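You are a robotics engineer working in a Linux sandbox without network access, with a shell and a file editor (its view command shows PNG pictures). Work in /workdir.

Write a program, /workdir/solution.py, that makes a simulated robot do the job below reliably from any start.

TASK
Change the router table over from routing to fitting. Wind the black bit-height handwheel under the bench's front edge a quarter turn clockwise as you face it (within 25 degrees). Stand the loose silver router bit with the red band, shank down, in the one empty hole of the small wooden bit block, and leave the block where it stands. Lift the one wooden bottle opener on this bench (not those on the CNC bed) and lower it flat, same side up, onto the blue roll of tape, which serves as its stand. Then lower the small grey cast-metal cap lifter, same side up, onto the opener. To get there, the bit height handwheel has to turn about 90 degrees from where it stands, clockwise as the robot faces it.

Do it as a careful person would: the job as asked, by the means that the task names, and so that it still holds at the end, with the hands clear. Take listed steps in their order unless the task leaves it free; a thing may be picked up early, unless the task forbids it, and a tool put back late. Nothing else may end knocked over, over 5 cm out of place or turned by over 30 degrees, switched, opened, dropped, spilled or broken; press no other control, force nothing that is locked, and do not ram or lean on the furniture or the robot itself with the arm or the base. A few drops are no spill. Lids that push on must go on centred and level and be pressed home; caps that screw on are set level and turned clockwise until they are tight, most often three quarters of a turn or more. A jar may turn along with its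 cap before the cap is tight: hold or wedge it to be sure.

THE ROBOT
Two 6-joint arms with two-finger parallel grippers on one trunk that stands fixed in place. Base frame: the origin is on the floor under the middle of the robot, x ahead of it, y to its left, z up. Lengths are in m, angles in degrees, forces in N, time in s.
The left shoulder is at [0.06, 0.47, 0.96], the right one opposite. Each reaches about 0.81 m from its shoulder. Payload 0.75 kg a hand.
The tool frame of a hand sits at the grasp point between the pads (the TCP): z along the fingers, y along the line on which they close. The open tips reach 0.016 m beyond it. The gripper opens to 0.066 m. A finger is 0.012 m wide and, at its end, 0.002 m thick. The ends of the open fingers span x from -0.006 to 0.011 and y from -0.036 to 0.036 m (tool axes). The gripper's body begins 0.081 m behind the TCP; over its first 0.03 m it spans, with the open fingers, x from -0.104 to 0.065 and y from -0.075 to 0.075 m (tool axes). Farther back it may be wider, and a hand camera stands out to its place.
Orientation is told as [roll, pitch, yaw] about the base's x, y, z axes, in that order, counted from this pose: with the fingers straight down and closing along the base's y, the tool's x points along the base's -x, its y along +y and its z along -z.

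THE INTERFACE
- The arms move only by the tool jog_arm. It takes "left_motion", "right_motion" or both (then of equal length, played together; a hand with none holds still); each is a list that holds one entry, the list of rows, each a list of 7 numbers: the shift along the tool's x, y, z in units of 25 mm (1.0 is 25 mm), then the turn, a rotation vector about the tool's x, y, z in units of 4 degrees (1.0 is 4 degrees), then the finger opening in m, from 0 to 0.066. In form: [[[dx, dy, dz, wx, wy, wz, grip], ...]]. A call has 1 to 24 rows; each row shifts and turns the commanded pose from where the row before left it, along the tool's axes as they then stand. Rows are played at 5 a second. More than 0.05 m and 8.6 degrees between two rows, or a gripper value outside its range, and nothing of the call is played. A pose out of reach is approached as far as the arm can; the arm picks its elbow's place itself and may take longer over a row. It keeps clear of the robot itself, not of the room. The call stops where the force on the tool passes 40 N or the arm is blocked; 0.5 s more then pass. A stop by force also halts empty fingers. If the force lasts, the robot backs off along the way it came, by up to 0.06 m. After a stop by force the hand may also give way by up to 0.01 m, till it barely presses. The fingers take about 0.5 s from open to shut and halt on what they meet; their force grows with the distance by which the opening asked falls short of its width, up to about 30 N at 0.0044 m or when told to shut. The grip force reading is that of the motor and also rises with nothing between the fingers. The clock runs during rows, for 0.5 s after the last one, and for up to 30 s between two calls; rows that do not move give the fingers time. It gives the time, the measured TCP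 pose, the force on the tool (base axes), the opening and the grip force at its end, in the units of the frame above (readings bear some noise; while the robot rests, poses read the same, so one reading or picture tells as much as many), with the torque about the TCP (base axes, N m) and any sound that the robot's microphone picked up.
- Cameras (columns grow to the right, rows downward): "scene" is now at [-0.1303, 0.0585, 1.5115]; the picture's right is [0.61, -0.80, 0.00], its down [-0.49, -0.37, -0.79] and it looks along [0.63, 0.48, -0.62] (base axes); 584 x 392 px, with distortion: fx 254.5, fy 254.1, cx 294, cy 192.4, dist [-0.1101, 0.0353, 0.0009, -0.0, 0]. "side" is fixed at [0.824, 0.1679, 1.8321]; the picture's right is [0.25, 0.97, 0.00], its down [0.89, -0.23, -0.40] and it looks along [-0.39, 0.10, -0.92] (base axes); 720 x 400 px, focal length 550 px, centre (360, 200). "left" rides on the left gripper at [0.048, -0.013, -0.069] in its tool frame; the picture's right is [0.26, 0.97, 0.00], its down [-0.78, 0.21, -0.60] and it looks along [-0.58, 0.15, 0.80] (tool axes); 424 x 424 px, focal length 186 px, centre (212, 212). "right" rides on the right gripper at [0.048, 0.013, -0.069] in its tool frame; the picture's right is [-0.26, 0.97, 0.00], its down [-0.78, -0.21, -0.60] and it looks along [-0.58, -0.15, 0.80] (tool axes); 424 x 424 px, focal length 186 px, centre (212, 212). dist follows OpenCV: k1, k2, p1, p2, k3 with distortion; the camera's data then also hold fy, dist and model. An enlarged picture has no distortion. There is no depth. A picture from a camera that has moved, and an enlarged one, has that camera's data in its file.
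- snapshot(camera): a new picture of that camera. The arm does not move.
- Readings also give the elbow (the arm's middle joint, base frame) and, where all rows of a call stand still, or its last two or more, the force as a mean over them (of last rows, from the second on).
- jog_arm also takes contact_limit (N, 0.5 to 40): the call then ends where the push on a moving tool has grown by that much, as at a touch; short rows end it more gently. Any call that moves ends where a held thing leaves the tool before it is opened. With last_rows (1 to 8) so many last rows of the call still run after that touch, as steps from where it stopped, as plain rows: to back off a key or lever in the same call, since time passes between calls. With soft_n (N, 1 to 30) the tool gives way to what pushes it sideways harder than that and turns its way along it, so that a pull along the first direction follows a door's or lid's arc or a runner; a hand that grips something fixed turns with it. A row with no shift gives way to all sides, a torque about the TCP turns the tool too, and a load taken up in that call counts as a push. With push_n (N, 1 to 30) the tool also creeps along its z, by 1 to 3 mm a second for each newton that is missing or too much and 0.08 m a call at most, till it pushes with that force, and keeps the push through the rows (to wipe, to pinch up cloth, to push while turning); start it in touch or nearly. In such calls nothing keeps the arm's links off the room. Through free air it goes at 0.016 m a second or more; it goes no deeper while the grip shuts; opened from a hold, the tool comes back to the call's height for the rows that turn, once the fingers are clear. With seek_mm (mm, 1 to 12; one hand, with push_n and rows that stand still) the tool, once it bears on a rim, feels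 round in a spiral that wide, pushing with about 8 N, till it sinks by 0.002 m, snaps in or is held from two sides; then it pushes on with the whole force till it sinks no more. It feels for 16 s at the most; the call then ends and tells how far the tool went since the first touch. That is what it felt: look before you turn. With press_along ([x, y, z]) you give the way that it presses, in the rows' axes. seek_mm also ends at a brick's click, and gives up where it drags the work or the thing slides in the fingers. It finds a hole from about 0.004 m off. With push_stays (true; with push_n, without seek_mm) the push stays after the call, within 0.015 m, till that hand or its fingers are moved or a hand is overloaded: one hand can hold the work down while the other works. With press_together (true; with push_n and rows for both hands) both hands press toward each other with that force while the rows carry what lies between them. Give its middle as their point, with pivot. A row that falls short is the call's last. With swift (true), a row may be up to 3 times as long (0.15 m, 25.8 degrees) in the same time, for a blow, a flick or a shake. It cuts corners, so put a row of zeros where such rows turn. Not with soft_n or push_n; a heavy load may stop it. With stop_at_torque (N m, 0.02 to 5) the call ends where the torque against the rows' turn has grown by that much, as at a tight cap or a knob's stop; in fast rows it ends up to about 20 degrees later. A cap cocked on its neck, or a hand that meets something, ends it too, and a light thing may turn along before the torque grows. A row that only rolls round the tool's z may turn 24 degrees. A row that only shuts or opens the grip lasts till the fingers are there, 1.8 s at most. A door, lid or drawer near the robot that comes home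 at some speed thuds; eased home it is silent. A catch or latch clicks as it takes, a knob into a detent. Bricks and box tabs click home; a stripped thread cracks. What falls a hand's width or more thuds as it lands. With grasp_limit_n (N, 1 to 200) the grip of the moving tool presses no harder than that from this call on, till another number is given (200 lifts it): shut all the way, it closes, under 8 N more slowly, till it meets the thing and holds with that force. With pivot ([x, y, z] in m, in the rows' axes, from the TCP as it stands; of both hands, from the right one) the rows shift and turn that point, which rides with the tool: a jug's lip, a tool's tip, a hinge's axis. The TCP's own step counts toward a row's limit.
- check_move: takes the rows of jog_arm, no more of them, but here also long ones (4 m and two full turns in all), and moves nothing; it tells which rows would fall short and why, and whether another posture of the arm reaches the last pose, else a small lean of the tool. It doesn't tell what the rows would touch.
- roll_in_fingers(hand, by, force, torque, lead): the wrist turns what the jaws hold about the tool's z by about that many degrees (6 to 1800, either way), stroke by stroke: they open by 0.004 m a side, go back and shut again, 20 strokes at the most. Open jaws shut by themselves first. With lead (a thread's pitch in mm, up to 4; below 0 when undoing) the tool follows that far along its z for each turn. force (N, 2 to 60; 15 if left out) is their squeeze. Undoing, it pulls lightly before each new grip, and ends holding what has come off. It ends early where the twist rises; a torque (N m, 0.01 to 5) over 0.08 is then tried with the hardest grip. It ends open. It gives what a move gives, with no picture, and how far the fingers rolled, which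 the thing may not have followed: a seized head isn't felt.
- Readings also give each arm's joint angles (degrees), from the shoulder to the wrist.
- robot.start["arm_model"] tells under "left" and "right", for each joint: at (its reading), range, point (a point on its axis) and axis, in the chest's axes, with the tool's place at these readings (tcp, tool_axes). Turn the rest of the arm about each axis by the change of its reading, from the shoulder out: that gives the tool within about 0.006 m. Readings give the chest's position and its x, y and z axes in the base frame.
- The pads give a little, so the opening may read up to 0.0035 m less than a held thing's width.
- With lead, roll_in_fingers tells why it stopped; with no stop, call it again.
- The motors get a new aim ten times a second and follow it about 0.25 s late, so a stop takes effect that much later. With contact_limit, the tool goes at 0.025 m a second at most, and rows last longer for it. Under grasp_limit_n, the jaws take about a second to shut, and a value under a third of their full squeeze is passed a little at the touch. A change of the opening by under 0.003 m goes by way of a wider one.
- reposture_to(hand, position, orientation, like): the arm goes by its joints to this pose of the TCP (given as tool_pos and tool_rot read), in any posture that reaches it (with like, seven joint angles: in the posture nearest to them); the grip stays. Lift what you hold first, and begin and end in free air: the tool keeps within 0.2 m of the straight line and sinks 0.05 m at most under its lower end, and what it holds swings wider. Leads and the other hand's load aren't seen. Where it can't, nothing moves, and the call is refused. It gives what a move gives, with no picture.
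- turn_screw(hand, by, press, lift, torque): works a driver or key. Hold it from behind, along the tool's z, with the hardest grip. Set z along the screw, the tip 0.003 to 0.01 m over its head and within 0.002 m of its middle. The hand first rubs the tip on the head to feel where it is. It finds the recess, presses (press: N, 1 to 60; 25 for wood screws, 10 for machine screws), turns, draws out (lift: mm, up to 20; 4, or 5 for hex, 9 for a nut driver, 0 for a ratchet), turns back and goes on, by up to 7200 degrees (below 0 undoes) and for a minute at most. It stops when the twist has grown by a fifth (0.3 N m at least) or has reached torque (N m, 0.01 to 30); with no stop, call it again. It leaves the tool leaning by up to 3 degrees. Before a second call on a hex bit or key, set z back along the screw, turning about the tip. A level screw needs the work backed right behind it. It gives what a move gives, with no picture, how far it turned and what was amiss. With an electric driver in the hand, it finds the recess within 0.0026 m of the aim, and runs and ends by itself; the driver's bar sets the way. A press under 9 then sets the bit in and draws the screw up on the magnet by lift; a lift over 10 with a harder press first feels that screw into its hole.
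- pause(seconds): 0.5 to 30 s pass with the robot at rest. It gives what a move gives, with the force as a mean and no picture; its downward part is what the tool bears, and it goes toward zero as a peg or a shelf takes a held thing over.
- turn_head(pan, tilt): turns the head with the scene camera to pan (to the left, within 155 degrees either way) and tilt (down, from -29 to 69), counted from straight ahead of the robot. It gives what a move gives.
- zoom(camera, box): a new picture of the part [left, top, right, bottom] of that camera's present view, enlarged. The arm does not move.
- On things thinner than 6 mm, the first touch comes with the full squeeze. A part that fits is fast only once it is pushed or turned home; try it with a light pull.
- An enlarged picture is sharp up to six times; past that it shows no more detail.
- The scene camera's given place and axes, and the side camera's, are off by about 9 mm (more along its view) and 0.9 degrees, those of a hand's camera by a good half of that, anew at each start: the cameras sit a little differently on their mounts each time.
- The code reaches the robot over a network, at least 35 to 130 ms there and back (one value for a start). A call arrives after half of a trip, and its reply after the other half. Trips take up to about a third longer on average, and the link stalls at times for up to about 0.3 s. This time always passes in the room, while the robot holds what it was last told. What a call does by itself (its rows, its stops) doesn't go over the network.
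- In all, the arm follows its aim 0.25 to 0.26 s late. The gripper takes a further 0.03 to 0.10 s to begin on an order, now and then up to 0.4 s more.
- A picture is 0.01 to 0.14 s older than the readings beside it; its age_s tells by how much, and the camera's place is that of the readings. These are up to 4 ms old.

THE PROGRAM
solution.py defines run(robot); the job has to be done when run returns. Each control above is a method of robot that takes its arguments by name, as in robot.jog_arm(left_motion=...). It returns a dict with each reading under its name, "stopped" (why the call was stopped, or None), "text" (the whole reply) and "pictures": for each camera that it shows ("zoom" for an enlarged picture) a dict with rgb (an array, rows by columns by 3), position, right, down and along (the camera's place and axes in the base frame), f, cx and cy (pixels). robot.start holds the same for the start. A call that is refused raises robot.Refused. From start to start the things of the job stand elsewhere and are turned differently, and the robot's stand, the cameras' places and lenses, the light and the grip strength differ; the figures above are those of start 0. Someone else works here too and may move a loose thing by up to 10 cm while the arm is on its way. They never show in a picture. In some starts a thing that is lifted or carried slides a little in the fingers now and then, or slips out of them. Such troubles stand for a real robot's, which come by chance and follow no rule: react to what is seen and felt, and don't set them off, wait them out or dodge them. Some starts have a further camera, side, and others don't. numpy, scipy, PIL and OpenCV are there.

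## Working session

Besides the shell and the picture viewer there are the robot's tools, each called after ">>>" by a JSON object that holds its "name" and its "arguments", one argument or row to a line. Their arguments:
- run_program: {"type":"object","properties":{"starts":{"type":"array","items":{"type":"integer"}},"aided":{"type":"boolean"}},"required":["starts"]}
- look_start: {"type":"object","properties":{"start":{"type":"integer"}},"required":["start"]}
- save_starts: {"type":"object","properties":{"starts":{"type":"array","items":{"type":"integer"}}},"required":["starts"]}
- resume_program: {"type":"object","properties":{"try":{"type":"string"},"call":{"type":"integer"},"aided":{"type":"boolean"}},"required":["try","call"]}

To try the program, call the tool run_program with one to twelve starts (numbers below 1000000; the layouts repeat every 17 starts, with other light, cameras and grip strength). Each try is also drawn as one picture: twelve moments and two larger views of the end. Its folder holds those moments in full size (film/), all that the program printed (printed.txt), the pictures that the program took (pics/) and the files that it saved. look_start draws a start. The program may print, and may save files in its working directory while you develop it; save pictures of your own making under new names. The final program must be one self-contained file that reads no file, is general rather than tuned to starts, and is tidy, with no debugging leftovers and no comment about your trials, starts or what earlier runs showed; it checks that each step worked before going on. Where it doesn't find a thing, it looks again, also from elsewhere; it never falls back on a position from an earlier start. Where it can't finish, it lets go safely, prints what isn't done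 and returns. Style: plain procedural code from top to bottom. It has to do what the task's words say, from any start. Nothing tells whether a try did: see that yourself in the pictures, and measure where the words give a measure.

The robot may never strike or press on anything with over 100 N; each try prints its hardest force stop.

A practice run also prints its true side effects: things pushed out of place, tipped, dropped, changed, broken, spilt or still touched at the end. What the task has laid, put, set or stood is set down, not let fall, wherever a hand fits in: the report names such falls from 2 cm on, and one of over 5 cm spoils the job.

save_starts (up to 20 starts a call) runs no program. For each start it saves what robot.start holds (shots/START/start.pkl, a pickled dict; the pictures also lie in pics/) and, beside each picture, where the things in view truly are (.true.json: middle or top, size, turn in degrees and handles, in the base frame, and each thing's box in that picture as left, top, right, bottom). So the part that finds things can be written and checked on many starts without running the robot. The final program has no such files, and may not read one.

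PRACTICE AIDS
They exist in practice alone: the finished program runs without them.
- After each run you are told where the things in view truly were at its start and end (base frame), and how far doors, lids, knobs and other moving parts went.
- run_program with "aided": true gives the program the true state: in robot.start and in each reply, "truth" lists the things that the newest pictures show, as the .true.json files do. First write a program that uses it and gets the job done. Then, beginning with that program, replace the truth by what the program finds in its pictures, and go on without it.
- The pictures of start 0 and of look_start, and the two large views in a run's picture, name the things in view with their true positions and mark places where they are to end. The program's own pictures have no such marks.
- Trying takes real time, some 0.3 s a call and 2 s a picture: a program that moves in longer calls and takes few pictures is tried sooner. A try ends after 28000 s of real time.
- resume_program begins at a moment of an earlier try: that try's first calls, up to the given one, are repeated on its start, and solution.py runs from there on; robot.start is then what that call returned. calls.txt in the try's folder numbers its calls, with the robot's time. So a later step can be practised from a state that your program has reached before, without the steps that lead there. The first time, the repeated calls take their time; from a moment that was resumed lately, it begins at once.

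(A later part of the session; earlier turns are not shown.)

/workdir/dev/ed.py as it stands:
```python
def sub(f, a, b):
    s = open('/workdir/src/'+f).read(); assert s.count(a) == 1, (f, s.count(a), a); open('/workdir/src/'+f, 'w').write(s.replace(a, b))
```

```bash
cd /workdir; cat src/g_plan.py | grep -v '#D$'; grep -v '#D$' src/h_steps.py | sed -n 1,200p
```

```text
# ---------------------------------------------------------------- planning

MAP_CORNER, MAP_CELL, MAP_SHAPE = np.array([-0.9, -1.0]), 0.003, (400, 667)
# The joint angles that a plan may use at all, and those within which the arm is at ease.
LEAST, MOST = np.array([-130, -100, 27, -170, 3, -171]), np.array([130, 69, 170, 170, 124, 171])
EASY_LOW, EASY_HIGH = np.array([-110, -94, 51, -140, 30, -153]), np.array([110, 62, 140, 140, 104, 153])
HAND_BODY = np.vstack([prism_points(rectangle(*outline), foot, top) for outline, foot, top in (
    ((-0.024, 0.024, -0.075, 0.075), -0.095, -0.064), ((0.044, 0.066, -0.027, 0.027), -0.095, -0.068),
    ((-0.104, -0.05, -0.023, 0.023), -0.125, -0.081), ((-0.03, 0.03, -0.03, 0.03), -0.23, -0.11))])
TAKING_GAP, LEAVING_GAP = 0.016, 0.008
NO_PLAN = dict(merit=-np.inf, way=None)


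def merit_of(share):
    """1 for all of a wanted margin, falling ever faster with less of it; too little rules a choice out."""
    return np.where(share > 0.12, 1 + np.log(np.clip(share, 0.1, 1)), -np.inf)


@functools.lru_cache
def hand_points(opening):
    finger = np.vstack([finger_corners(min(opening, OPEN), depth) for depth in np.arange(0, 0.075, 0.008)])
    return np.vstack([finger, finger * [1, -1, 1], HAND_BODY])


def obstacles(job, without=()):
    """For each obstacle, its top and a map of the distance to its footprint."""
    solids = [level(*fixture) for fixture in FIXTURES] + [carried(job["base"], PLATFORM)]
    for name, pose in job["things"].items():
        if name not in without:
            solids += [carried(pose, level(outline, top)) for outline, _, top in SOLIDS[name]]
        if name == "block" and "bit" not in job["things"]:
            solids.append(carried(pose, SEATED_BIT))
    maps = []
    for corners in solids:
        cells = np.rint((corners[:, :2] - MAP_CORNER) / MAP_CELL).astype(np.int32)
        free = cv2.fillPoly(np.ones(MAP_SHAPE, np.uint8), [cells[:, ::-1].copy()], 0)
        maps.append(cv2.distanceTransform(free, cv2.DIST_L2, 5) * MAP_CELL)
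    return np.array([corners[:, 2].max() for corners in solids]), np.array(maps)


def gaps(ground, points):
    """How far each point is beside and above each obstacle."""
    tops, maps = ground
    cells = np.clip(np.rint((points[:, :2] - MAP_CORNER) / MAP_CELL), 0, np.subtract(MAP_SHAPE, 1)).astype(int)
    return maps[:, cells[:, 0], cells[:, 1]], points[:, 2] - tops[:, None]


def hand_room(ground, pose, opening):
    """The merit of the hand's clearance; more of it is wanted farther from the fingertips."""
    points = hand_points(opening)
    beside, above = gaps(ground, carried(pose, points))
    clearance = np.hypot(beside, np.maximum(above, 0)).min(0) - 0.001
    return float(merit_of((clearance / (0.004 + 0.13 * norm(points - FINGERTIP, axis=1))).min()))


def body_room(ground, name, poses, wanted):
    """For each pose of the thing, the merit of its distance from the other things."""
    body = body_of(name)
    return merit_of(np.array([gaps(ground, carried(pose, body))[0][1:].min() for pose in poses]) / wanted)


def comfort(arm, poses):
    """The merit of the joints' distance from their ends, in and above the poses, and from where they got stuck."""
    joints, above = joints_for(arm, np.asarray(poses)), joints_for(arm, raised(np.asarray(poses), 0.1))
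    both = np.array([joints, joints + wrapped(above - joints) * [0, 0, 0, 1, 1, 1]])
    share = np.minimum((both - LEAST) / (EASY_LOW - LEAST), (MOST - both) / (MOST - EASY_HIGH)).min((0, -1))
    return merit_of(share) - sum(abs(joints - stuck).max(-1) < 20 for stuck in arm["barred"])


def best_of(ease, costs, room_for, to_beat=-np.inf):
    """The merit and index of the best choice. Room is dear to work out, so only promising choices are asked."""
    best, costs = (to_beat, None), np.broadcast_to(costs, ease.shape)
    for flat in np.argsort(costs - ease, axis=None):
        index = np.unravel_index(flat, ease.shape)
        if ease[index] - costs[index] <= best[0]:
            break
        merit = min(ease[index], room_for(*index)) - costs[index]
        if merit > best[0]:
            best = (merit, index)
    return best


def grasp_at(point, yaw, lean, roll, width, floor):
    """The tool's pose with the point between its pads, and its lowest fingertip at the height floor."""
    pose = rigid(point) @ turn(Z, yaw) @ turn(X, roll) @ turn(Y, lean) @ FINGERS_DOWN @ rigid(-FINGERTIP)
    tips = np.vstack([finger_corners(width, 0) * [1, side, 1] for side in (1, -1)])
    return pose @ rigid(Z * (floor - carried(pose, tips)[:, 2].min()) / pose[2, 2])


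def grasps_of(point, width, floor, yaws, leans, rolls, cost=0, skews=(0,), length=0):
    """Ways to grip a thing at a point. Fingers that come askew turn a part of the given length square as they shut.

    Each has a cost, and the tool's pose in the thing's frame and the width gripped, both before and after that."""
    return [dict(pose=grasp_at(point, yaw + skew, lean, roll, width, floor),
                 gape=width * np.cos(np.radians(skew)) + length * abs(np.sin(np.radians(skew))),
                 held=grasp_at(point, yaw, lean, roll, width, floor), width=width,
                 cost=cost + abs(lean - np.median(leans)) / 300 + abs(roll) / 60 + (skew / 50) ** 2)
            for yaw, lean, roll, skew in itertools.product(yaws, leans, rolls, skews)]


BIT_HEAD, BIT_SHANK = (0.023, 0, 0.005), (-0.02, 0, 0.0036)
OPENER_WAIST, OPENER_BALANCE, OPENER_PIVOT, OPENER_END = (-0.096, 0, 0.009), 0.022 * X, 0.07 * X, 0.12 * X
HOOD = 0.0095 * Y
LEANS, FAR_LEANS, SKEWS = range(-45, 46, 5), range(-55, 56, 5), (0, -15, 15, -30, 30, -43, 43)
# Grips for bringing each thing to where the job wants it.
# Only well leaning fingers that bear on both its neck and its flared end keep the opener from swinging down.
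PLACING = {"bit": grasps_of(BIT_HEAD, 0.0095, 0, [0], range(24, 39, 2), [0]),
           "opener": grasps_of(OPENER_WAIST, 0.051, 0.001, [0], range(-36, -27, 2), (-4, 0, 4))
           + grasps_of(OPENER_WAIST, 0.051, 0.001, [0], range(-26, -21, 2), (-4, 0, 4), cost=0.5)
           + grasps_of(OPENER_WAIST, 0.051, 0.001, [180], range(28, 37, 2), (-4, 0, 4), cost=0.15),
           "lifter": grasps_of(HOOD + 0.012 * Z, 0.042, 0.005, (90, 270), FAR_LEANS, range(-12, 13, 4))
           + grasps_of(HOOD + 0.018 * Z, 0.02, 0.01, (0, 180), FAR_LEANS, range(-12, 13, 6), 0.15, SKEWS, 0.042)
           + grasps_of(HOOD + 0.018 * Z, 0.02, 0.008, (0, 180), FAR_LEANS, (-20, 20), 0.4, SKEWS, 0.042)
           + grasps_of(HOOD + 0.021 * Z, 0.02, 0.0135, (0, 180), (-57, -60), range(-12, 13, 6), 0.4, SKEWS, 0.042)}


def spare_places(ground, name, here):
    """Poses on free parts of the top that the thing can be laid in, and their merits."""
    places = np.vstack([rigid((x, y, 0)) @ turn(Z, range(0, 360, 15))
                        for x in np.arange(-0.365, -0.18, 0.026) for y in np.arange(-0.38, 0.6, 0.03)])
    costs = np.array([0.3 * distance(here, place) for place in places]) + abs(places[:, 0, 3] + 0.24)
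    return places, body_room(ground, name, places, 0.04) - costs


def swivel_places(ground, name, here):
    """Poses that the opener can be turned to about its wide end, and their merits."""
    turns = np.arange(10, 160, 10)
    sweeps = [here @ rigid(OPENER_PIVOT) @ turn(Z, way * turns) @ rigid(-OPENER_PIVOT) for way in (1, -1)]
    merits = [np.minimum.accumulate(body_room(ground, name, sweep, 0.02)) - turns / 400 for sweep in sweeps]
    from_edge = (np.vstack(sweeps) @ [*OPENER_BALANCE, 1])[:, 0] - FRONT_EDGE
    return np.vstack(sweeps), np.minimum(np.hstack(merits), merit_of(from_edge / 0.03 - 0.6))


# The way to shift each thing first, if it cannot well be placed from where it lies: where to, and how held.
DETOURS = {"bit": ("carry", spare_places, grasps_of(BIT_HEAD, 0.0095, 0, (0, 180), LEANS, range(-20, 21, 5))
                   + grasps_of(BIT_SHANK, 0.0064, 0, (0, 180), LEANS, (-10, 0, 10), cost=0.6)),
           "opener": ("swivel", swivel_places,
                      grasps_of(OPENER_WAIST, 0.051, 0.002, (0, 180), range(-35, 36, 5), (-8, 0, 8))),
           "lifter": ("carry", spare_places, PLACING["lifter"])}


def best_transfer(job, way, name, grasps, goals, goal_costs):
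    """The best plan for taking the thing to one of the goals. The fingertips may come down on what it lies on."""
    ground, plan = obstacles(job, [name]), NO_PLAN
    around = (ground[0] - TOUCH * (abs(ground[0] - job["things"][name][2, 3]) < 0.0025), ground[1])
    starts = np.array([job["things"][name] @ grasp["pose"] for grasp in grasps])
    for arm in job["arms"]:
        for grasp, start, ease in zip(grasps, starts, comfort(arm, starts)):
            costs = goal_costs + grasp["cost"] + 0.08 * (not arm["calibrated"])
            if ease - costs.min() <= plan["merit"]:
                continue
            taking, ends = min(ease, hand_room(around, start, grasp["gape"] + TAKING_GAP)), goals @ grasp["held"]
            merit, index = best_of(np.minimum(comfort(arm, ends), taking), costs,
                                   lambda k: hand_room(ground, ends[k], grasp["width"] + LEAVING_GAP), plan["merit"])
            if index:
                plan = dict(merit=merit, way=way, name=name, arm=arm, grasp=grasp, goal=goals[index])
    return plan


def onward_merits(job, name, places, goals, goal_costs):
    """For each of the places, the merit of taking the thing from there to a goal."""
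    ground, ways = obstacles(job, [name]), []
    for arm in job["arms"]:
        choices = []
        for grasp in PLACING[name]:
            ends = goals @ grasp["held"]
            merit, _ = best_of(comfort(arm, ends), goal_costs,
                               lambda k: hand_room(ground, ends[k], grasp["width"] + LEAVING_GAP))
            choices.append((1 - merit + grasp["cost"], arm, grasp))
        ways += sorted(choices, key=lambda choice: choice[0])[:5]
    costs, arms, grasps = zip(*ways)
    ease = np.array([comfort(arm, places @ grasp["pose"]) for arm, grasp in zip(arms, grasps)]).T
    return np.array([best_of(ease[k], costs, lambda i: hand_room(
        ground, place @ grasps[i]["pose"], grasps[i]["gape"] + TAKING_GAP))[0] for k, place in enumerate(places)])


def plan_transfer(job, later, name, goals, goal_costs):
    """A plan for bringing the thing to a goal on the bench as it will be later, or for shifting it now to ease that."""
    plan = best_transfer(later, "place", name, PLACING[name], goals, goal_costs + 0.25 * job["tried"].count(name))
    if plan["merit"] > 0.1:
        return plan
    way, places_for, grasps = DETOURS[name]
    places, merits = places_for(obstacles(job, [name]), name, job["things"][name])
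    free = np.isfinite(merits)
    merits[free] += onward_merits(later, name, places[free], goals, goal_costs)
    best = np.argsort(-merits)[:800]
    detour = best_transfer(job, way, name, grasps, places[best], 2 - merits[best])
    return detour if detour["merit"] > plan["merit"] + 0.15 else plan


# ---------------------------------------------------------------- taking and setting down

PADS_GIVE = 0.001
# Where to look for a thing in the fingers: in its place, slid along the pads, or swung between them.
SLIPS = np.array([rigid(0.007 * way) for way in (0 * X, Z, -Z, X, -X)]
                 + [*(rigid(FINGERTIP) @ turn(Y, (10, -10, 20, -20, 30, -30, 40, -40)) @ rigid(-FINGERTIP))])


def nearest_arm(job, point):
    return min(job["arms"], key=lambda arm: norm(shoulder_of(arm) - point))


def reach_over(job, arm, pose):
    """Clears the other arm away and brings this one, calibrated, high over the pose."""
    for other in job["arms"]:
        if other is not arm:
            park(other)
    if not calibrate(arm):
        return False
    arm["grip"] = OPEN
    arrived = travel(arm, pose)
    if arrived and not arm["in_step"]:
        get_in_step(arm)
    return arrived


def still_holds(arm):
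    return arm["width"] > 0.003


def measure_load(arm, view):
    """Notes how the held thing has slid and turned in the fingers."""
    name, tool = arm["holds"], tool_pose(arm)
    axes, lever = tool[:3, :3], tool[:3, :3] @ (arm["load"][:3, 3] - FINGERTIP)
    ways = np.block([[axes, np.cross(axes.T, lever).T], [np.zeros((3, 3)), axes]])
    spread, best = ways * [0.003, 0.001, 0.003, 0.03, 0.07, 0.03], SURE
    for guess in tool @ SLIPS @ arm["load"]:
        score, pose = match(view, name, guess, spread)
        if score > best:
            best, arm["load"] = score + 0.02, inv(tool) @ pose
        if best > (0.97 if name == "bit" else 0.67):
            break


def look_at_load(arm):
    if still_holds(arm):
        view = look_from_hand(arm)
        measure_load(arm, zoom(view, (tool_pose(arm) @ arm["load"])[:3, 3], 0.13) if arm["holds"] == "bit" else view)


def release(arm):
    """Opens the fingers just clear of what they hold and draws them up from it."""
    arm["holds"] = None
    set_grip(arm, min(OPEN, arm["width"] + PADS_GIVE + LEAVING_GAP))
    move(arm, raised(tool_pose(arm), 0.026), 0.008, within=0.008)


def approach(job, arm, name, grasp):
    """Brings the fingers to just over their place on the thing, if it is still there; tells whether they got there.

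    If the hand's camera overlooks a thing that the head then finds unmoved, the head's word counts from there on."""
    planned = job["things"][name] @ grasp["pose"]
    if not reach_over(job, arm, planned):
        return False
    move(arm, overhead(arm, planned @ rigid(-0.025 * Z), planned[2, 3] + 0.045), within=0.02)
    if not confirm(job, look_from_hand(arm), name) and name not in arm["overlooks"]:
        before = job["things"].pop(name)
        if look_around(job, [name]) and distance(before, job["things"][name]) < 0.01:
            arm["overlooks"].append(name)
        return False
    arm["grip"] = min(OPEN, grasp["gape"] + TAKING_GAP)
    return move(arm, raised(job["things"][name] @ grasp["pose"], SOLIDS[name][-1][2] + 0.004), within=0.0025)


def grip(job, arm, name, grasp):
    """Lowers the fingers round the thing and shuts them; tells whether they have it."""
    move(arm, job["things"][name] @ grasp["pose"], 0.008, within=0.0015, attempts=3)
    set_grip(arm, 0)
    if abs(arm["width"] + PADS_GIVE - grasp["width"]) > 0.001 + 0.09 * grasp["width"]:
        release(arm)
        return False
    job["things"][name] = job["things"][name] @ grasp["pose"] @ inv(grasp["held"])
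    load = inv(tool_pose(arm)) @ job["things"][name]
    arm.update(holds=name, load=load, first_load=load)
    return True


def lift(arm):
    """Lifts the gripped thing a little and tells whether it sits firmly; if not, it is let down again."""
    gripped, long = tool_pose(arm), arm["holds"] == "opener"
    move(arm, raised(gripped, 0.026 if long else 0.015), 0.008, within=0.008)
    look_at_load(arm)
    if still_holds(arm) and not (long and (inv(arm["first_load"]) @ arm["load"])[2, 0] < -0.065):
        return True
    if still_holds(arm):
        move(arm, gripped, 0.006, attempts=1)
    release(arm)
    return False


def swivel(job, arm, goal):
    """Turns the gripped opener where it lies, about its wide end."""
    pivot = rigid(OPENER_PIVOT)
    poses = line(job["things"]["opener"] @ pivot, goal @ pivot, 0.005) @ inv(arm["load"] @ pivot)
    follow(arm, raised(poses, 0.003), 0.008)
    job["things"]["opener"] = goal
    release(arm)


def kept_level(arm, poses):
    """The tool's poses tipped so that the held thing stays as level as the elbow and the wrist allow."""
    ups = (poses @ arm["load"])[:, :3, 2]
    least_bends = np.minimum([STRETCHED, 18], joints_for(arm, poses)[:, [2, 4]].min(0) - 3)
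    for share in (1, 0.7, 0.4):
        tipped = np.array([nudged(pose, np.r_[0, 0, 0, share * np.cross(up, Z)]) for pose, up in zip(poses, ups)])
        joints = joint_path(arm, tipped)
        if (joints[:, [2, 4]] > least_bends).all() and (abs(joints[:, 3:]) < MOST[3:]).all():
            return tipped
    return poses


def bowed(ground, arm, poses):
    """The tool's poses bowed toward the robot, so that the held thing passes beside other things and not over them."""
    def risk(path):
        loads = path @ arm["load"]
        unsafe = (body_room(ground, arm["holds"], loads, 0.02) < 1) | (loads[:, 0, 3] < FRONT_EDGE + 0.05)
        return unsafe.mean() + 2 * abs(path - poses).max()
    arch = np.sqrt(np.sin(np.linspace(0, np.pi, len(poses))))
    return min((np.array([rigid(-depth * share * X) for share in arch]) @ poses for depth in np.arange(0, 0.11, 0.01)),
               key=risk)


def carrying_path(job, arm, goal, gap):
    """Tool poses that take the held thing to over its goal, no higher than it takes to clear the things on the way."""
    ground, end = obstacles(job, [arm["holds"]]), goal @ inv(arm["load"])
    points = np.vstack([hand_points(arm["width"]), carried(arm["load"], body_of(arm["holds"]))])
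    postures = np.linspace(arm["joints"], joints_for(arm, end))
    poses = np.array([true_pose(arm, joints, arm["errors"]) for joints in postures])
    poses = bowed(ground, arm, poses) if arm["holds"] == "bit" else kept_level(arm, poses)
    heights = []
    for pose in poses:
        beside, above = gaps(ground, carried(pose, points))
        heights.append(pose[2, 3] + gap - min(above[beside < 0.025].min(initial=1), above[0].min()))
    way = np.cumsum([0] + [distance(a, b) for a, b in zip(poses, poses[1:])])
    heights = (np.array(heights) - 0.6 * abs(way - way[:, None])).max(1)
    reach = max(EASY_REACH, *[norm(shoulder_to_wrist(arm, pose)) for pose in (poses[0], end)])
    poses = [at_height(arm, pose, height, reach) for pose, height in zip(poses, heights)]
    return np.array(line(tool_pose(arm), poses[0], 0.005) + poses)


def follow_watchfully(arm, poses, step):
    """Looks at the opener after every short stretch and stops if it has sagged, before it sweeps anything along."""
    load = arm["load"]
    way = np.cumsum(norm(np.diff(poses @ load @ [*OPENER_END, 1], axis=0), axis=1))
    for stretch in np.split(poses, np.flatnonzero(np.diff(way // 0.035)) + 2):
        if not follow(arm, stretch, step):
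            return False
        look_at_load(arm)
        if distance(load, arm["load"]) > 0.011:
            return False
    return True


def hangs_loose(arm):
    return arm["holds"] == "opener" and distance(arm["load"], arm["first_load"]) > 0.033


def carry(job, arm, goal):
    """Takes the held thing to just over its goal; tells whether it got there."""
    lead = follow_watchfully if arm["holds"] == "opener" else follow
    for step in (0.02, 0.012, 0.008, 0.006, 0.004):
        if still_holds(arm) and not hangs_loose(arm) and lead(arm, carrying_path(job, arm, goal, 0.02), step):
            return still_holds(arm)
    return False


def set_down(job, arm, goal):
    """Lowers the held thing onto its goal and lets go when it rests there."""
    look_at_load(arm)
    end = goal @ inv(arm["load"])
    move(arm, raised(end, 0.007), 0.008, within=0.003)
    if still_holds(arm):
        move(arm, raised(end, -0.003), 0.004, within=0.007, attempts=2)
    job["things"][arm["holds"]] = goal
    release(arm)


def home_of(job, arm):
    """Where the held thing was taken from, or a free place if it has slid so that the hand cannot lay it there."""
    name, hold = arm["holds"], inv(arm["load"])
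    home, ground = job["things"][name], obstacles(job, [name])
    if name == "opener" or comfort(arm, home @ hold) > 0:
        return home
    places, merits = spare_places(ground, name, home)
    _, index = best_of(comfort(arm, places @ hold), -merits, lambda k: hand_room(ground, places[k] @ hold, OPEN))
    return places[index] if index else home
```

```bash
cd /workdir; grep -v '#D$' src/h_steps.py | sed -n 201,600p
```

```text
def put_back(job, arm):
    """Lays what the hand holds back on the bench; an opener that hangs loose is let down where it is."""
    if arm["holds"] and still_holds(arm):
        place = home_of(job, arm)
        if not carry(job, arm, place) and hangs_loose(arm):
            place = settled(job, "opener", tool_pose(arm) @ arm["load"])
        if still_holds(arm):
            set_down(job, arm, place)
    arm["holds"] = None


def fetch(job, needed, plan_for):
    """Takes a thing in hand, after any shifting that its plan asks for first. Gives the arm and the goal."""
    for _ in range(8):
        plan = plan_for(job) if look_around(job, needed) else NO_PLAN
        if plan is NO_PLAN:
            break
        way, arm, name, grasp, goal = (plan[key] for key in ("way", "arm", "name", "grasp", "goal"))
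        job["tried"] = job["tried"] + [name] if way == "place" else []
        if not (approach(job, arm, name, grasp) and grip(job, arm, name, grasp)):
            continue
        if way == "swivel":
            swivel(job, arm, goal)
        elif lift(arm):
            if way == "place":
                return arm, goal
            if carry(job, arm, goal):
                set_down(job, arm, goal)
            put_back(job, arm)
    return None, None


def bring(job, arm, support, goal):
    """Carries the held thing over its goal, and follows its support if that has been moved. Gives the goal or None."""
    for _ in range(3):
        if comfort(arm, goal @ inv(arm["load"])) == -np.inf or not carry(job, arm, goal):
            break
        before = job["things"][support]
        view = screened(job["scene"], [carried(tool_pose(arm), points) for points in screens_of(arm) + [HAND_BODY]])
        if not confirm(job, view, support):
            seek(job, view, [zoom(view, before[:3, 3], 0.42)], support)
        shift = carried(job["things"][support] @ inv(before), goal[:3, 3]) - goal[:3, 3]
        goal = rigid(shift) @ goal
        if norm(shift) < 0.01:
            return goal
    return None


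# ---------------------------------------------------------------- the handwheel

WHEEL_HUB = np.array([-0.441, -0.24, -0.085])
CRANK = 0.028


def on_wheel(angle, radius):
    """A point in the handle's plane, at an angle counted clockwise from the top."""
    return WHEEL_HUB + carried(turn(X, angle), radius * Z)


def handle_score(view, angle):
    """How clearly the outline of the wheel's handle shows at this angle, from 0 to 1."""
    handle = rigid(on_wheel(angle, CRANK)) @ turn(Y, -90)
    eye = carried(inv(handle), view["pose"][:3, 3])
    edges = np.vstack([rod_edges(0.0085, -0.016, 0.004, eye, 0.0015),
                       rim_edges(0.006, 0.0077, eye * np.sign(0.0077 - eye[2]), 0.0005)])
    _, offsets, strength = edge_strengths(view, view["pose"], edges_moved(handle, edges), 6)
    nearness = np.exp(-(offsets * norm(eye) / view["f"] / 0.0015) ** 2)
    return (np.minimum(np.nan_to_num(strength) / 0.08, 1) * nearness).max(1).mean()


def wheel_outlooks(job):
    for arm in job["arms"]:
        park(arm)
    yield job["scene"]
    arm = nearest_arm(job, WHEEL_HUB)
    for aside in (0.08, -0.08):
        if reach_over(job, arm, hover_pose(arm, WHEEL_HUB + aside * Y)):
            yield look_from_hand(arm)


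def handle_angle(job):
    """Where the wheel's handle stands, seen from the head or else from a hand; None if neither shows it."""
    angles = np.arange(-90, 270, 2)
    for view in wheel_outlooks(job):
        close = zoom(view, WHEEL_HUB, 0.14)
        close["light"] = np.sqrt(close["light"])
        scores = [handle_score(close, angle) for angle in angles]
        if max(scores) > 0.72:
            return angles[np.argmax(scores)]
    return None


def winding_path(attitude, start, end):
    """Tool poses that come down beside the handle and lead it round with the fingertips behind it."""
    tip = attitude @ rigid(0.004 * Z - FINGERTIP)
    arc = [rigid(on_wheel(angle - 26, np.interp(angle, (0, 90), (CRANK - 0.003, CRANK + 0.002)))) @ tip
           for angle in np.linspace(start, end, 10)]
    beside = rigid(carried(turn(X, start), 0.012 * Y)) @ arc[0]
    return [beside @ rigid(-0.04 * Z), beside, *arc]


def plan_winding(job, start, end):
    ground = obstacles(job)
    angles = np.array(list(itertools.product(range(-30, 1, 10), range(-40, 6, 5), range(0, 360, 15))))
    paths = np.array([winding_path(turn(X, roll) @ turn(Y, lean) @ turn(Z, yaw) @ FINGERS_DOWN, start, end)
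                      for roll, lean, yaw in angles])
    ease = np.array([comfort(arm, paths).min(1) for arm in job["arms"]])
    costs = abs(angles[:, 0] + 10) / 200 + abs(angles[:, 1]) / 300 + (angles[:, 2] % 90 > 0) / 10
    _, index = best_of(ease, costs, lambda _, i: min(hand_room(ground, pose, 0.004) for pose in paths[i, 1::5]))
    return index and (job["arms"][index[0]], paths[index[1]])


def push_handle(job, arm, path):
    if not reach_over(job, arm, path[0]):
        return
    look_from_hand(arm)
    arm["grip"] = 0.004
    if move(arm, path[0]):
        if move(arm, path[1], 0.012):
            follow(arm, path[2:], 0.006)
        move(arm, tool_pose(arm) @ rigid(-0.04 * Z), 0.012, within=0.02)
    travel(arm, path[0])


def wind_wheel(job):
    angle = handle_angle(job)
    if angle is None:
        return
    start = job.setdefault("first_angle", angle)
    plan = wrapped(angle - start) < 85 and plan_winding(job, angle, start + 92)
    if plan:
        push_handle(job, *plan)


def wheel_is_wound(job):
    angle = handle_angle(job) if "first_angle" in job else None
    return angle is not None and 75 < wrapped(angle - job["first_angle"]) < 115


# ---------------------------------------------------------------- the bit

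HOVER, PRESS, LET_GO_DEPTH = 0.004, 0.004, 0.015


def survey_bit(job):
    """A bit that the head sees at the block may lie on it or lean on it; a second view from a hand tells how."""
    guess = job["things"]["bit"]
    spots = band_sight(job["scene"], guess)
    beside = abs(carried(inv(job["things"]["block"]), spots[spots[:, 2] > 0.012])[:, :2]) - SOLIDS["block"][0][0][2]
    if beside.max(1).min() > 0.015:
        return
    arm, first = nearest_arm(job, spots[0]), zoom(job["scene"], spots[0], SPAN["bit"])
    if reach_over(job, arm, hover_pose(arm, spots.mean(0), 120 * SIDE[arm["hand"]])):
        second = zoom(look_from_hand(arm), spots.mean(0), 0.15)
        score, pose = crossed_sights(first, second, guess)
        if score > SURE:
            job["things"]["bit"] = pose if carried(pose, BAND)[2] > 0.012 else levelled(pose)


def plan_bit(job):
    """The bit may stand turned any way, but the hand should not come from where the other bits hide the hole."""
    survey_bit(job)
    turns = np.arange(-180, 180, 5)
    goals = job["things"]["block"] @ rigid(HOLE - LET_GO_DEPTH * Z) @ turn(Z, turns) @ inv(BIT_AXIS)
    return plan_transfer(job, job, "bit", goals, np.interp(abs(turns), (25, 60), (2, 0)))


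def band_depth(view, block):
    """How deep the bit stands in the hole, told by the height at which its red band shows over it."""
    mouth = carried(block, HOLE)
    toward = carried(turn(Z, bearing(view["pose"][:3, 3] - mouth)), X)
    depths = np.arange(-0.01, HOLE_DEPTH + 0.008, 0.0005)
    strip = (mouth + np.pi / 4 * BAND_RADIUS * toward + (BAND_MIDDLE - depths)[:, None, None] * Z
             + np.linspace(-0.005, 0.005, 20)[:, None] * np.cross(Z, toward))
    red = np.convolve(redness(sample(view["light"], project(view, strip)), view["white"]).mean(1), [0.1] * 10, "same")
    return depths[red.argmax()] if red.max() > 0.15 else -np.inf


def tip_over_hole(arm, block):
    return (inv(block) @ tool_pose(arm) @ arm["load"] @ BIT_AXIS)[:3, 3] - HOLE


def sight_block(arm, guess):
    """The block's pose as this hand sees it past the held bit, or None; and how deep the bit shows in it."""
    close = zoom(look_from_hand(arm), carried(guess, HOLE + 0.005 * Z), 0.11)
    bit = carried(tool_pose(arm) @ arm["load"] @ BIT_AXIS, prism_points(circle(0, 0, SHANK_RADIUS), 0, BAND_HIGH))
    spread = np.diag([0.003, 0.003, 0.001, 0.002, 0.002, 0.03])
    score, block = match(screened(close, [bit]), "block", levelled(guess), spread)
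    if score < SURE or not still_holds(arm):
        return None, 0
    if tip_over_hole(arm, block)[2] > -0.0003:
        measure_load(arm, close)
    return block, band_depth(close, block)


def insert(job, arm, goal):
    """Aims the shank at the hole and lowers it lightly, again and again until it sinks in; tells whether it did."""
    block, aim, height, before = job["things"]["block"], np.zeros(3), 2 * HOVER, np.inf
    at_mouth = raised(inv(block) @ goal, LET_GO_DEPTH)
    for _ in range(60):
        pose = block @ rigid(aim + height * Z) @ at_mouth @ inv(arm["load"])
        if comfort(arm, pose) == -np.inf:
            break
        move(arm, pose, 0.003, attempts=1)
        block, depth = sight_block(arm, block)
        if block is None:
            break
        tip = tip_over_hole(arm, block)
        if min(depth, -tip[2]) > LET_GO_DEPTH - 0.004:
            return True
        if height > 0:
            if norm(tip - aim - height * Z) > 0.002:
                adjust_trim(arm)
            height = -PRESS if norm(tip[:2]) < 0.003 and tip[2] < 0.007 else HOVER
        elif tip[2] < min(-0.0015, before - 0.001) and depth > -tip[2] - 0.005:
            height = max(tip[2] - 0.008, -LET_GO_DEPTH)
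        else:
            aim, height = np.clip(aim - 0.5 * tip * [1, 1, 0], -0.002, 0.002), HOVER
        before = tip[2]
    return False


def seat_bit(job):
    arm, goal = fetch(job, ["bit", "block"], plan_bit)
    if arm is None:
        return
    goal = bring(job, arm, "block", goal)
    if goal is not None and insert(job, arm, goal):
        release(arm)
        del job["things"]["bit"]
    put_back(job, arm)
    park(arm)


def bit_is_seated(job):
    if not look_around(job, ["block"]):
        return False
    close = zoom(job["scene"], carried(job["things"]["block"], HOLE), SPAN["bit"])
    return band_depth(close, job["things"]["block"]) > HOLE_DEPTH - 0.004


# ---------------------------------------------------------------- the stack

TURNS = np.arange(-180, 180, 10)


def poses_at(place, thing):
    return rigid(place) @ turn(Z, bearing(thing[:2, 0]) + TURNS)


def plan_lifter(job, later=None):
    things = (later or job)["things"]
    goals = poses_at(things["opener"][:3, 3] + OPENER_HEIGHT * Z, things["lifter"])
    return plan_transfer(job, later or job, "lifter", goals, abs(TURNS) / 400)


def plan_opener(job):
    """A plan for the opener, or first for laying the cap lifter aside if the opener would then be in its way."""
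    things = job["things"]
    goals = poses_at(things["tape"][:3, 3] + TAPE_HEIGHT * Z, things["opener"])
    room = np.maximum(body_room(obstacles(job, ["opener", "tape"]), "opener", goals, 0.05), -5)
    plan = plan_transfer(job, job, "opener", goals, abs(TURNS) / 400 + 0.4 * (1 - room))
    if plan["way"] == "place" and "lifter" in things:
        later = dict(job, things=dict(things, opener=plan["goal"]))
        early = plan_lifter(job, later)
        if early["way"] != "place" and early["merit"] > plan_lifter(later)["merit"] + 0.3:
            return early
    return plan


def stack(job, name, support, plan_for):
    things = job["things"]
    covered = name in things and support in things and things[name][2, 3] > things[support][2, 3] + 0.004
    arm, goal = fetch(job, [name] if covered else [name, support], plan_for)
    if arm is None:
        return
    goal = bring(job, arm, support, goal)
    if goal is not None:
        set_down(job, arm, goal)
    put_back(job, arm)
    park(arm)


def lies_on(job, name, support):
    if not look_around(job, [name]) or support not in job["things"]:
        return False
    offset = (job["things"][name] - job["things"][support])[:3, 3]
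    return offset[2] > 0.01 and norm(offset[:2]) < 0.03


def lay_opener(job):
    stack(job, "opener", "tape", plan_opener)


def opener_is_laid(job):
    return lies_on(job, "opener", "tape")


def lay_lifter(job):
    stack(job, "lifter", "opener", plan_lifter)


def lifter_is_laid(job):
    return lies_on(job, "lifter", "opener")


# ---------------------------------------------------------------- the job

STEPS = {"winding the handwheel a quarter turn": (wind_wheel, wheel_is_wound),
         "standing the bit in the block": (seat_bit, bit_is_seated),
         "laying the opener on the tape": (lay_opener, opener_is_laid),
         "laying the cap lifter on the opener": (lay_lifter, lifter_is_laid)}


def carry_out(job, attempt, is_done):
    for _ in range(6):
        attempt(job)
        if is_done(job):
            return True
    return False


def work(job):
    """Takes the steps in order as long as each is seen to have worked, and then looks them all over once more."""
    for arm in job["arms"]:
        park(arm)
    if not find_table(job):
        return
    look_around(job, list(SOLIDS))
    for step, (attempt, is_done) in STEPS.items():
        if not carry_out(job, attempt, is_done):
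            break
        job["undone"].remove(step)
    job["undone"] = [step for step, (_, is_done) in STEPS.items() if not is_done(job)]


def run(robot):
    job = dict(robot=robot, things={}, tried=[], undone=list(STEPS))
    job["arms"] = [new_arm(robot, hand, job["things"]) for hand in SIDE]
    try:
        work(job)
    except robot.Refused as refusal:
        print("The robot refused a call:", refusal)
    for arm in job["arms"]:
        try:
            put_back(job, arm)
            park(arm)
        except robot.Refused as refusal:
            print("The", arm["hand"], "hand could not be cleared away:", refusal)
    print("Not seen done: " + "; ".join(job["undone"]) if job["undone"] else "The job is done.")
```

```bash
cd /workdir/dev; python3 - <<'E'
from ed import sub
sub('h_steps.py', '''    except robot.Refused as refusal:
        print("The robot refused a call:", refusal)
''', '''    except (robot.Refused, ValueError, cv2.error) as trouble:
        print("The work was broken off:", trouble)
''')
E
cd /workdir; ./build.sh final; awk 'length>120' solution.py; python3 - <<'E'
import ast,collections
src=open('/workdir/solution.py').read()
t=ast.parse(src)
loads=collections.Counter(n.id for n in ast.walk(t) if isinstance(n,ast.Name) and isinstance(n.ctx,ast.Load))
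for n in t.body:
    if isinstance(n,ast.FunctionDef):
        if not loads[n.name]: print('unused fn',n.name)
        ld={m.id for m in ast.walk(n) if isinstance(m,ast.Name) and isinstance(m.ctx,ast.Load)}
        st={m.id for m in ast.walk(n) if isinstance(m,ast.Name) and isinstance(m.ctx,ast.Store)}|{a.arg for a in n.args.args}
        u=st-ld-{'_'}
        if u: print('unused local',n.name,u)
    elif isinstance(n,ast.Assign):
        for m in ast.walk(n):
            if isinstance(m,ast.Name) and isinstance(m.ctx,ast.Store) and not loads[m.id]: print('unused',m.id)
E
grep -n -i -E 'truth|open\(|debug|trial|start [0-9]|import |print\(' solution.py; python3 -m pyflakes solution.py 2>&1 | head
```

```text
1812 solution.py
unused fn run
1:import functools
2:import itertools
4:import cv2
5:import numpy as np
6:from scipy.ndimage import gaussian_filter1d, maximum_filter1d
7:from scipy.optimize import linprog
8:from scipy.spatial.transform import Rotation
314:        print("The arm carries on from its readings:", refusal)
441:    trials = random.normal(size=(4000, spread.shape[1]))
445:        columns = np.clip(np.rint(2 * (trials @ slopes.T + reach)), 0, 4 * reach).astype(int)
446:        scores = blurred[np.arange(len(slopes)), columns].sum(1) - 0.5 * (trials ** 2).sum(1)
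447:        best = trials[np.argsort(-scores)[:60]]
449:        trials = np.vstack([best, random.normal(np.repeat(best, 30, 0), scatter)])
505:    trials = []
513:        trials.append((scores.max(), rigid((*place, BENCH_HEIGHT)) @ turn(Z, yaw)))
514:    return max(trials, key=lambda trial: trial[0])
1805:        print("The work was broken off:", trouble)
1811:            print("The", arm["hand"], "hand could not be cleared away:", refusal)
1812:    print("Not seen done: " + "; ".join(job["undone"]) if job["undone"] else "The job is done.")
python3.13: No module named pyflakes
```

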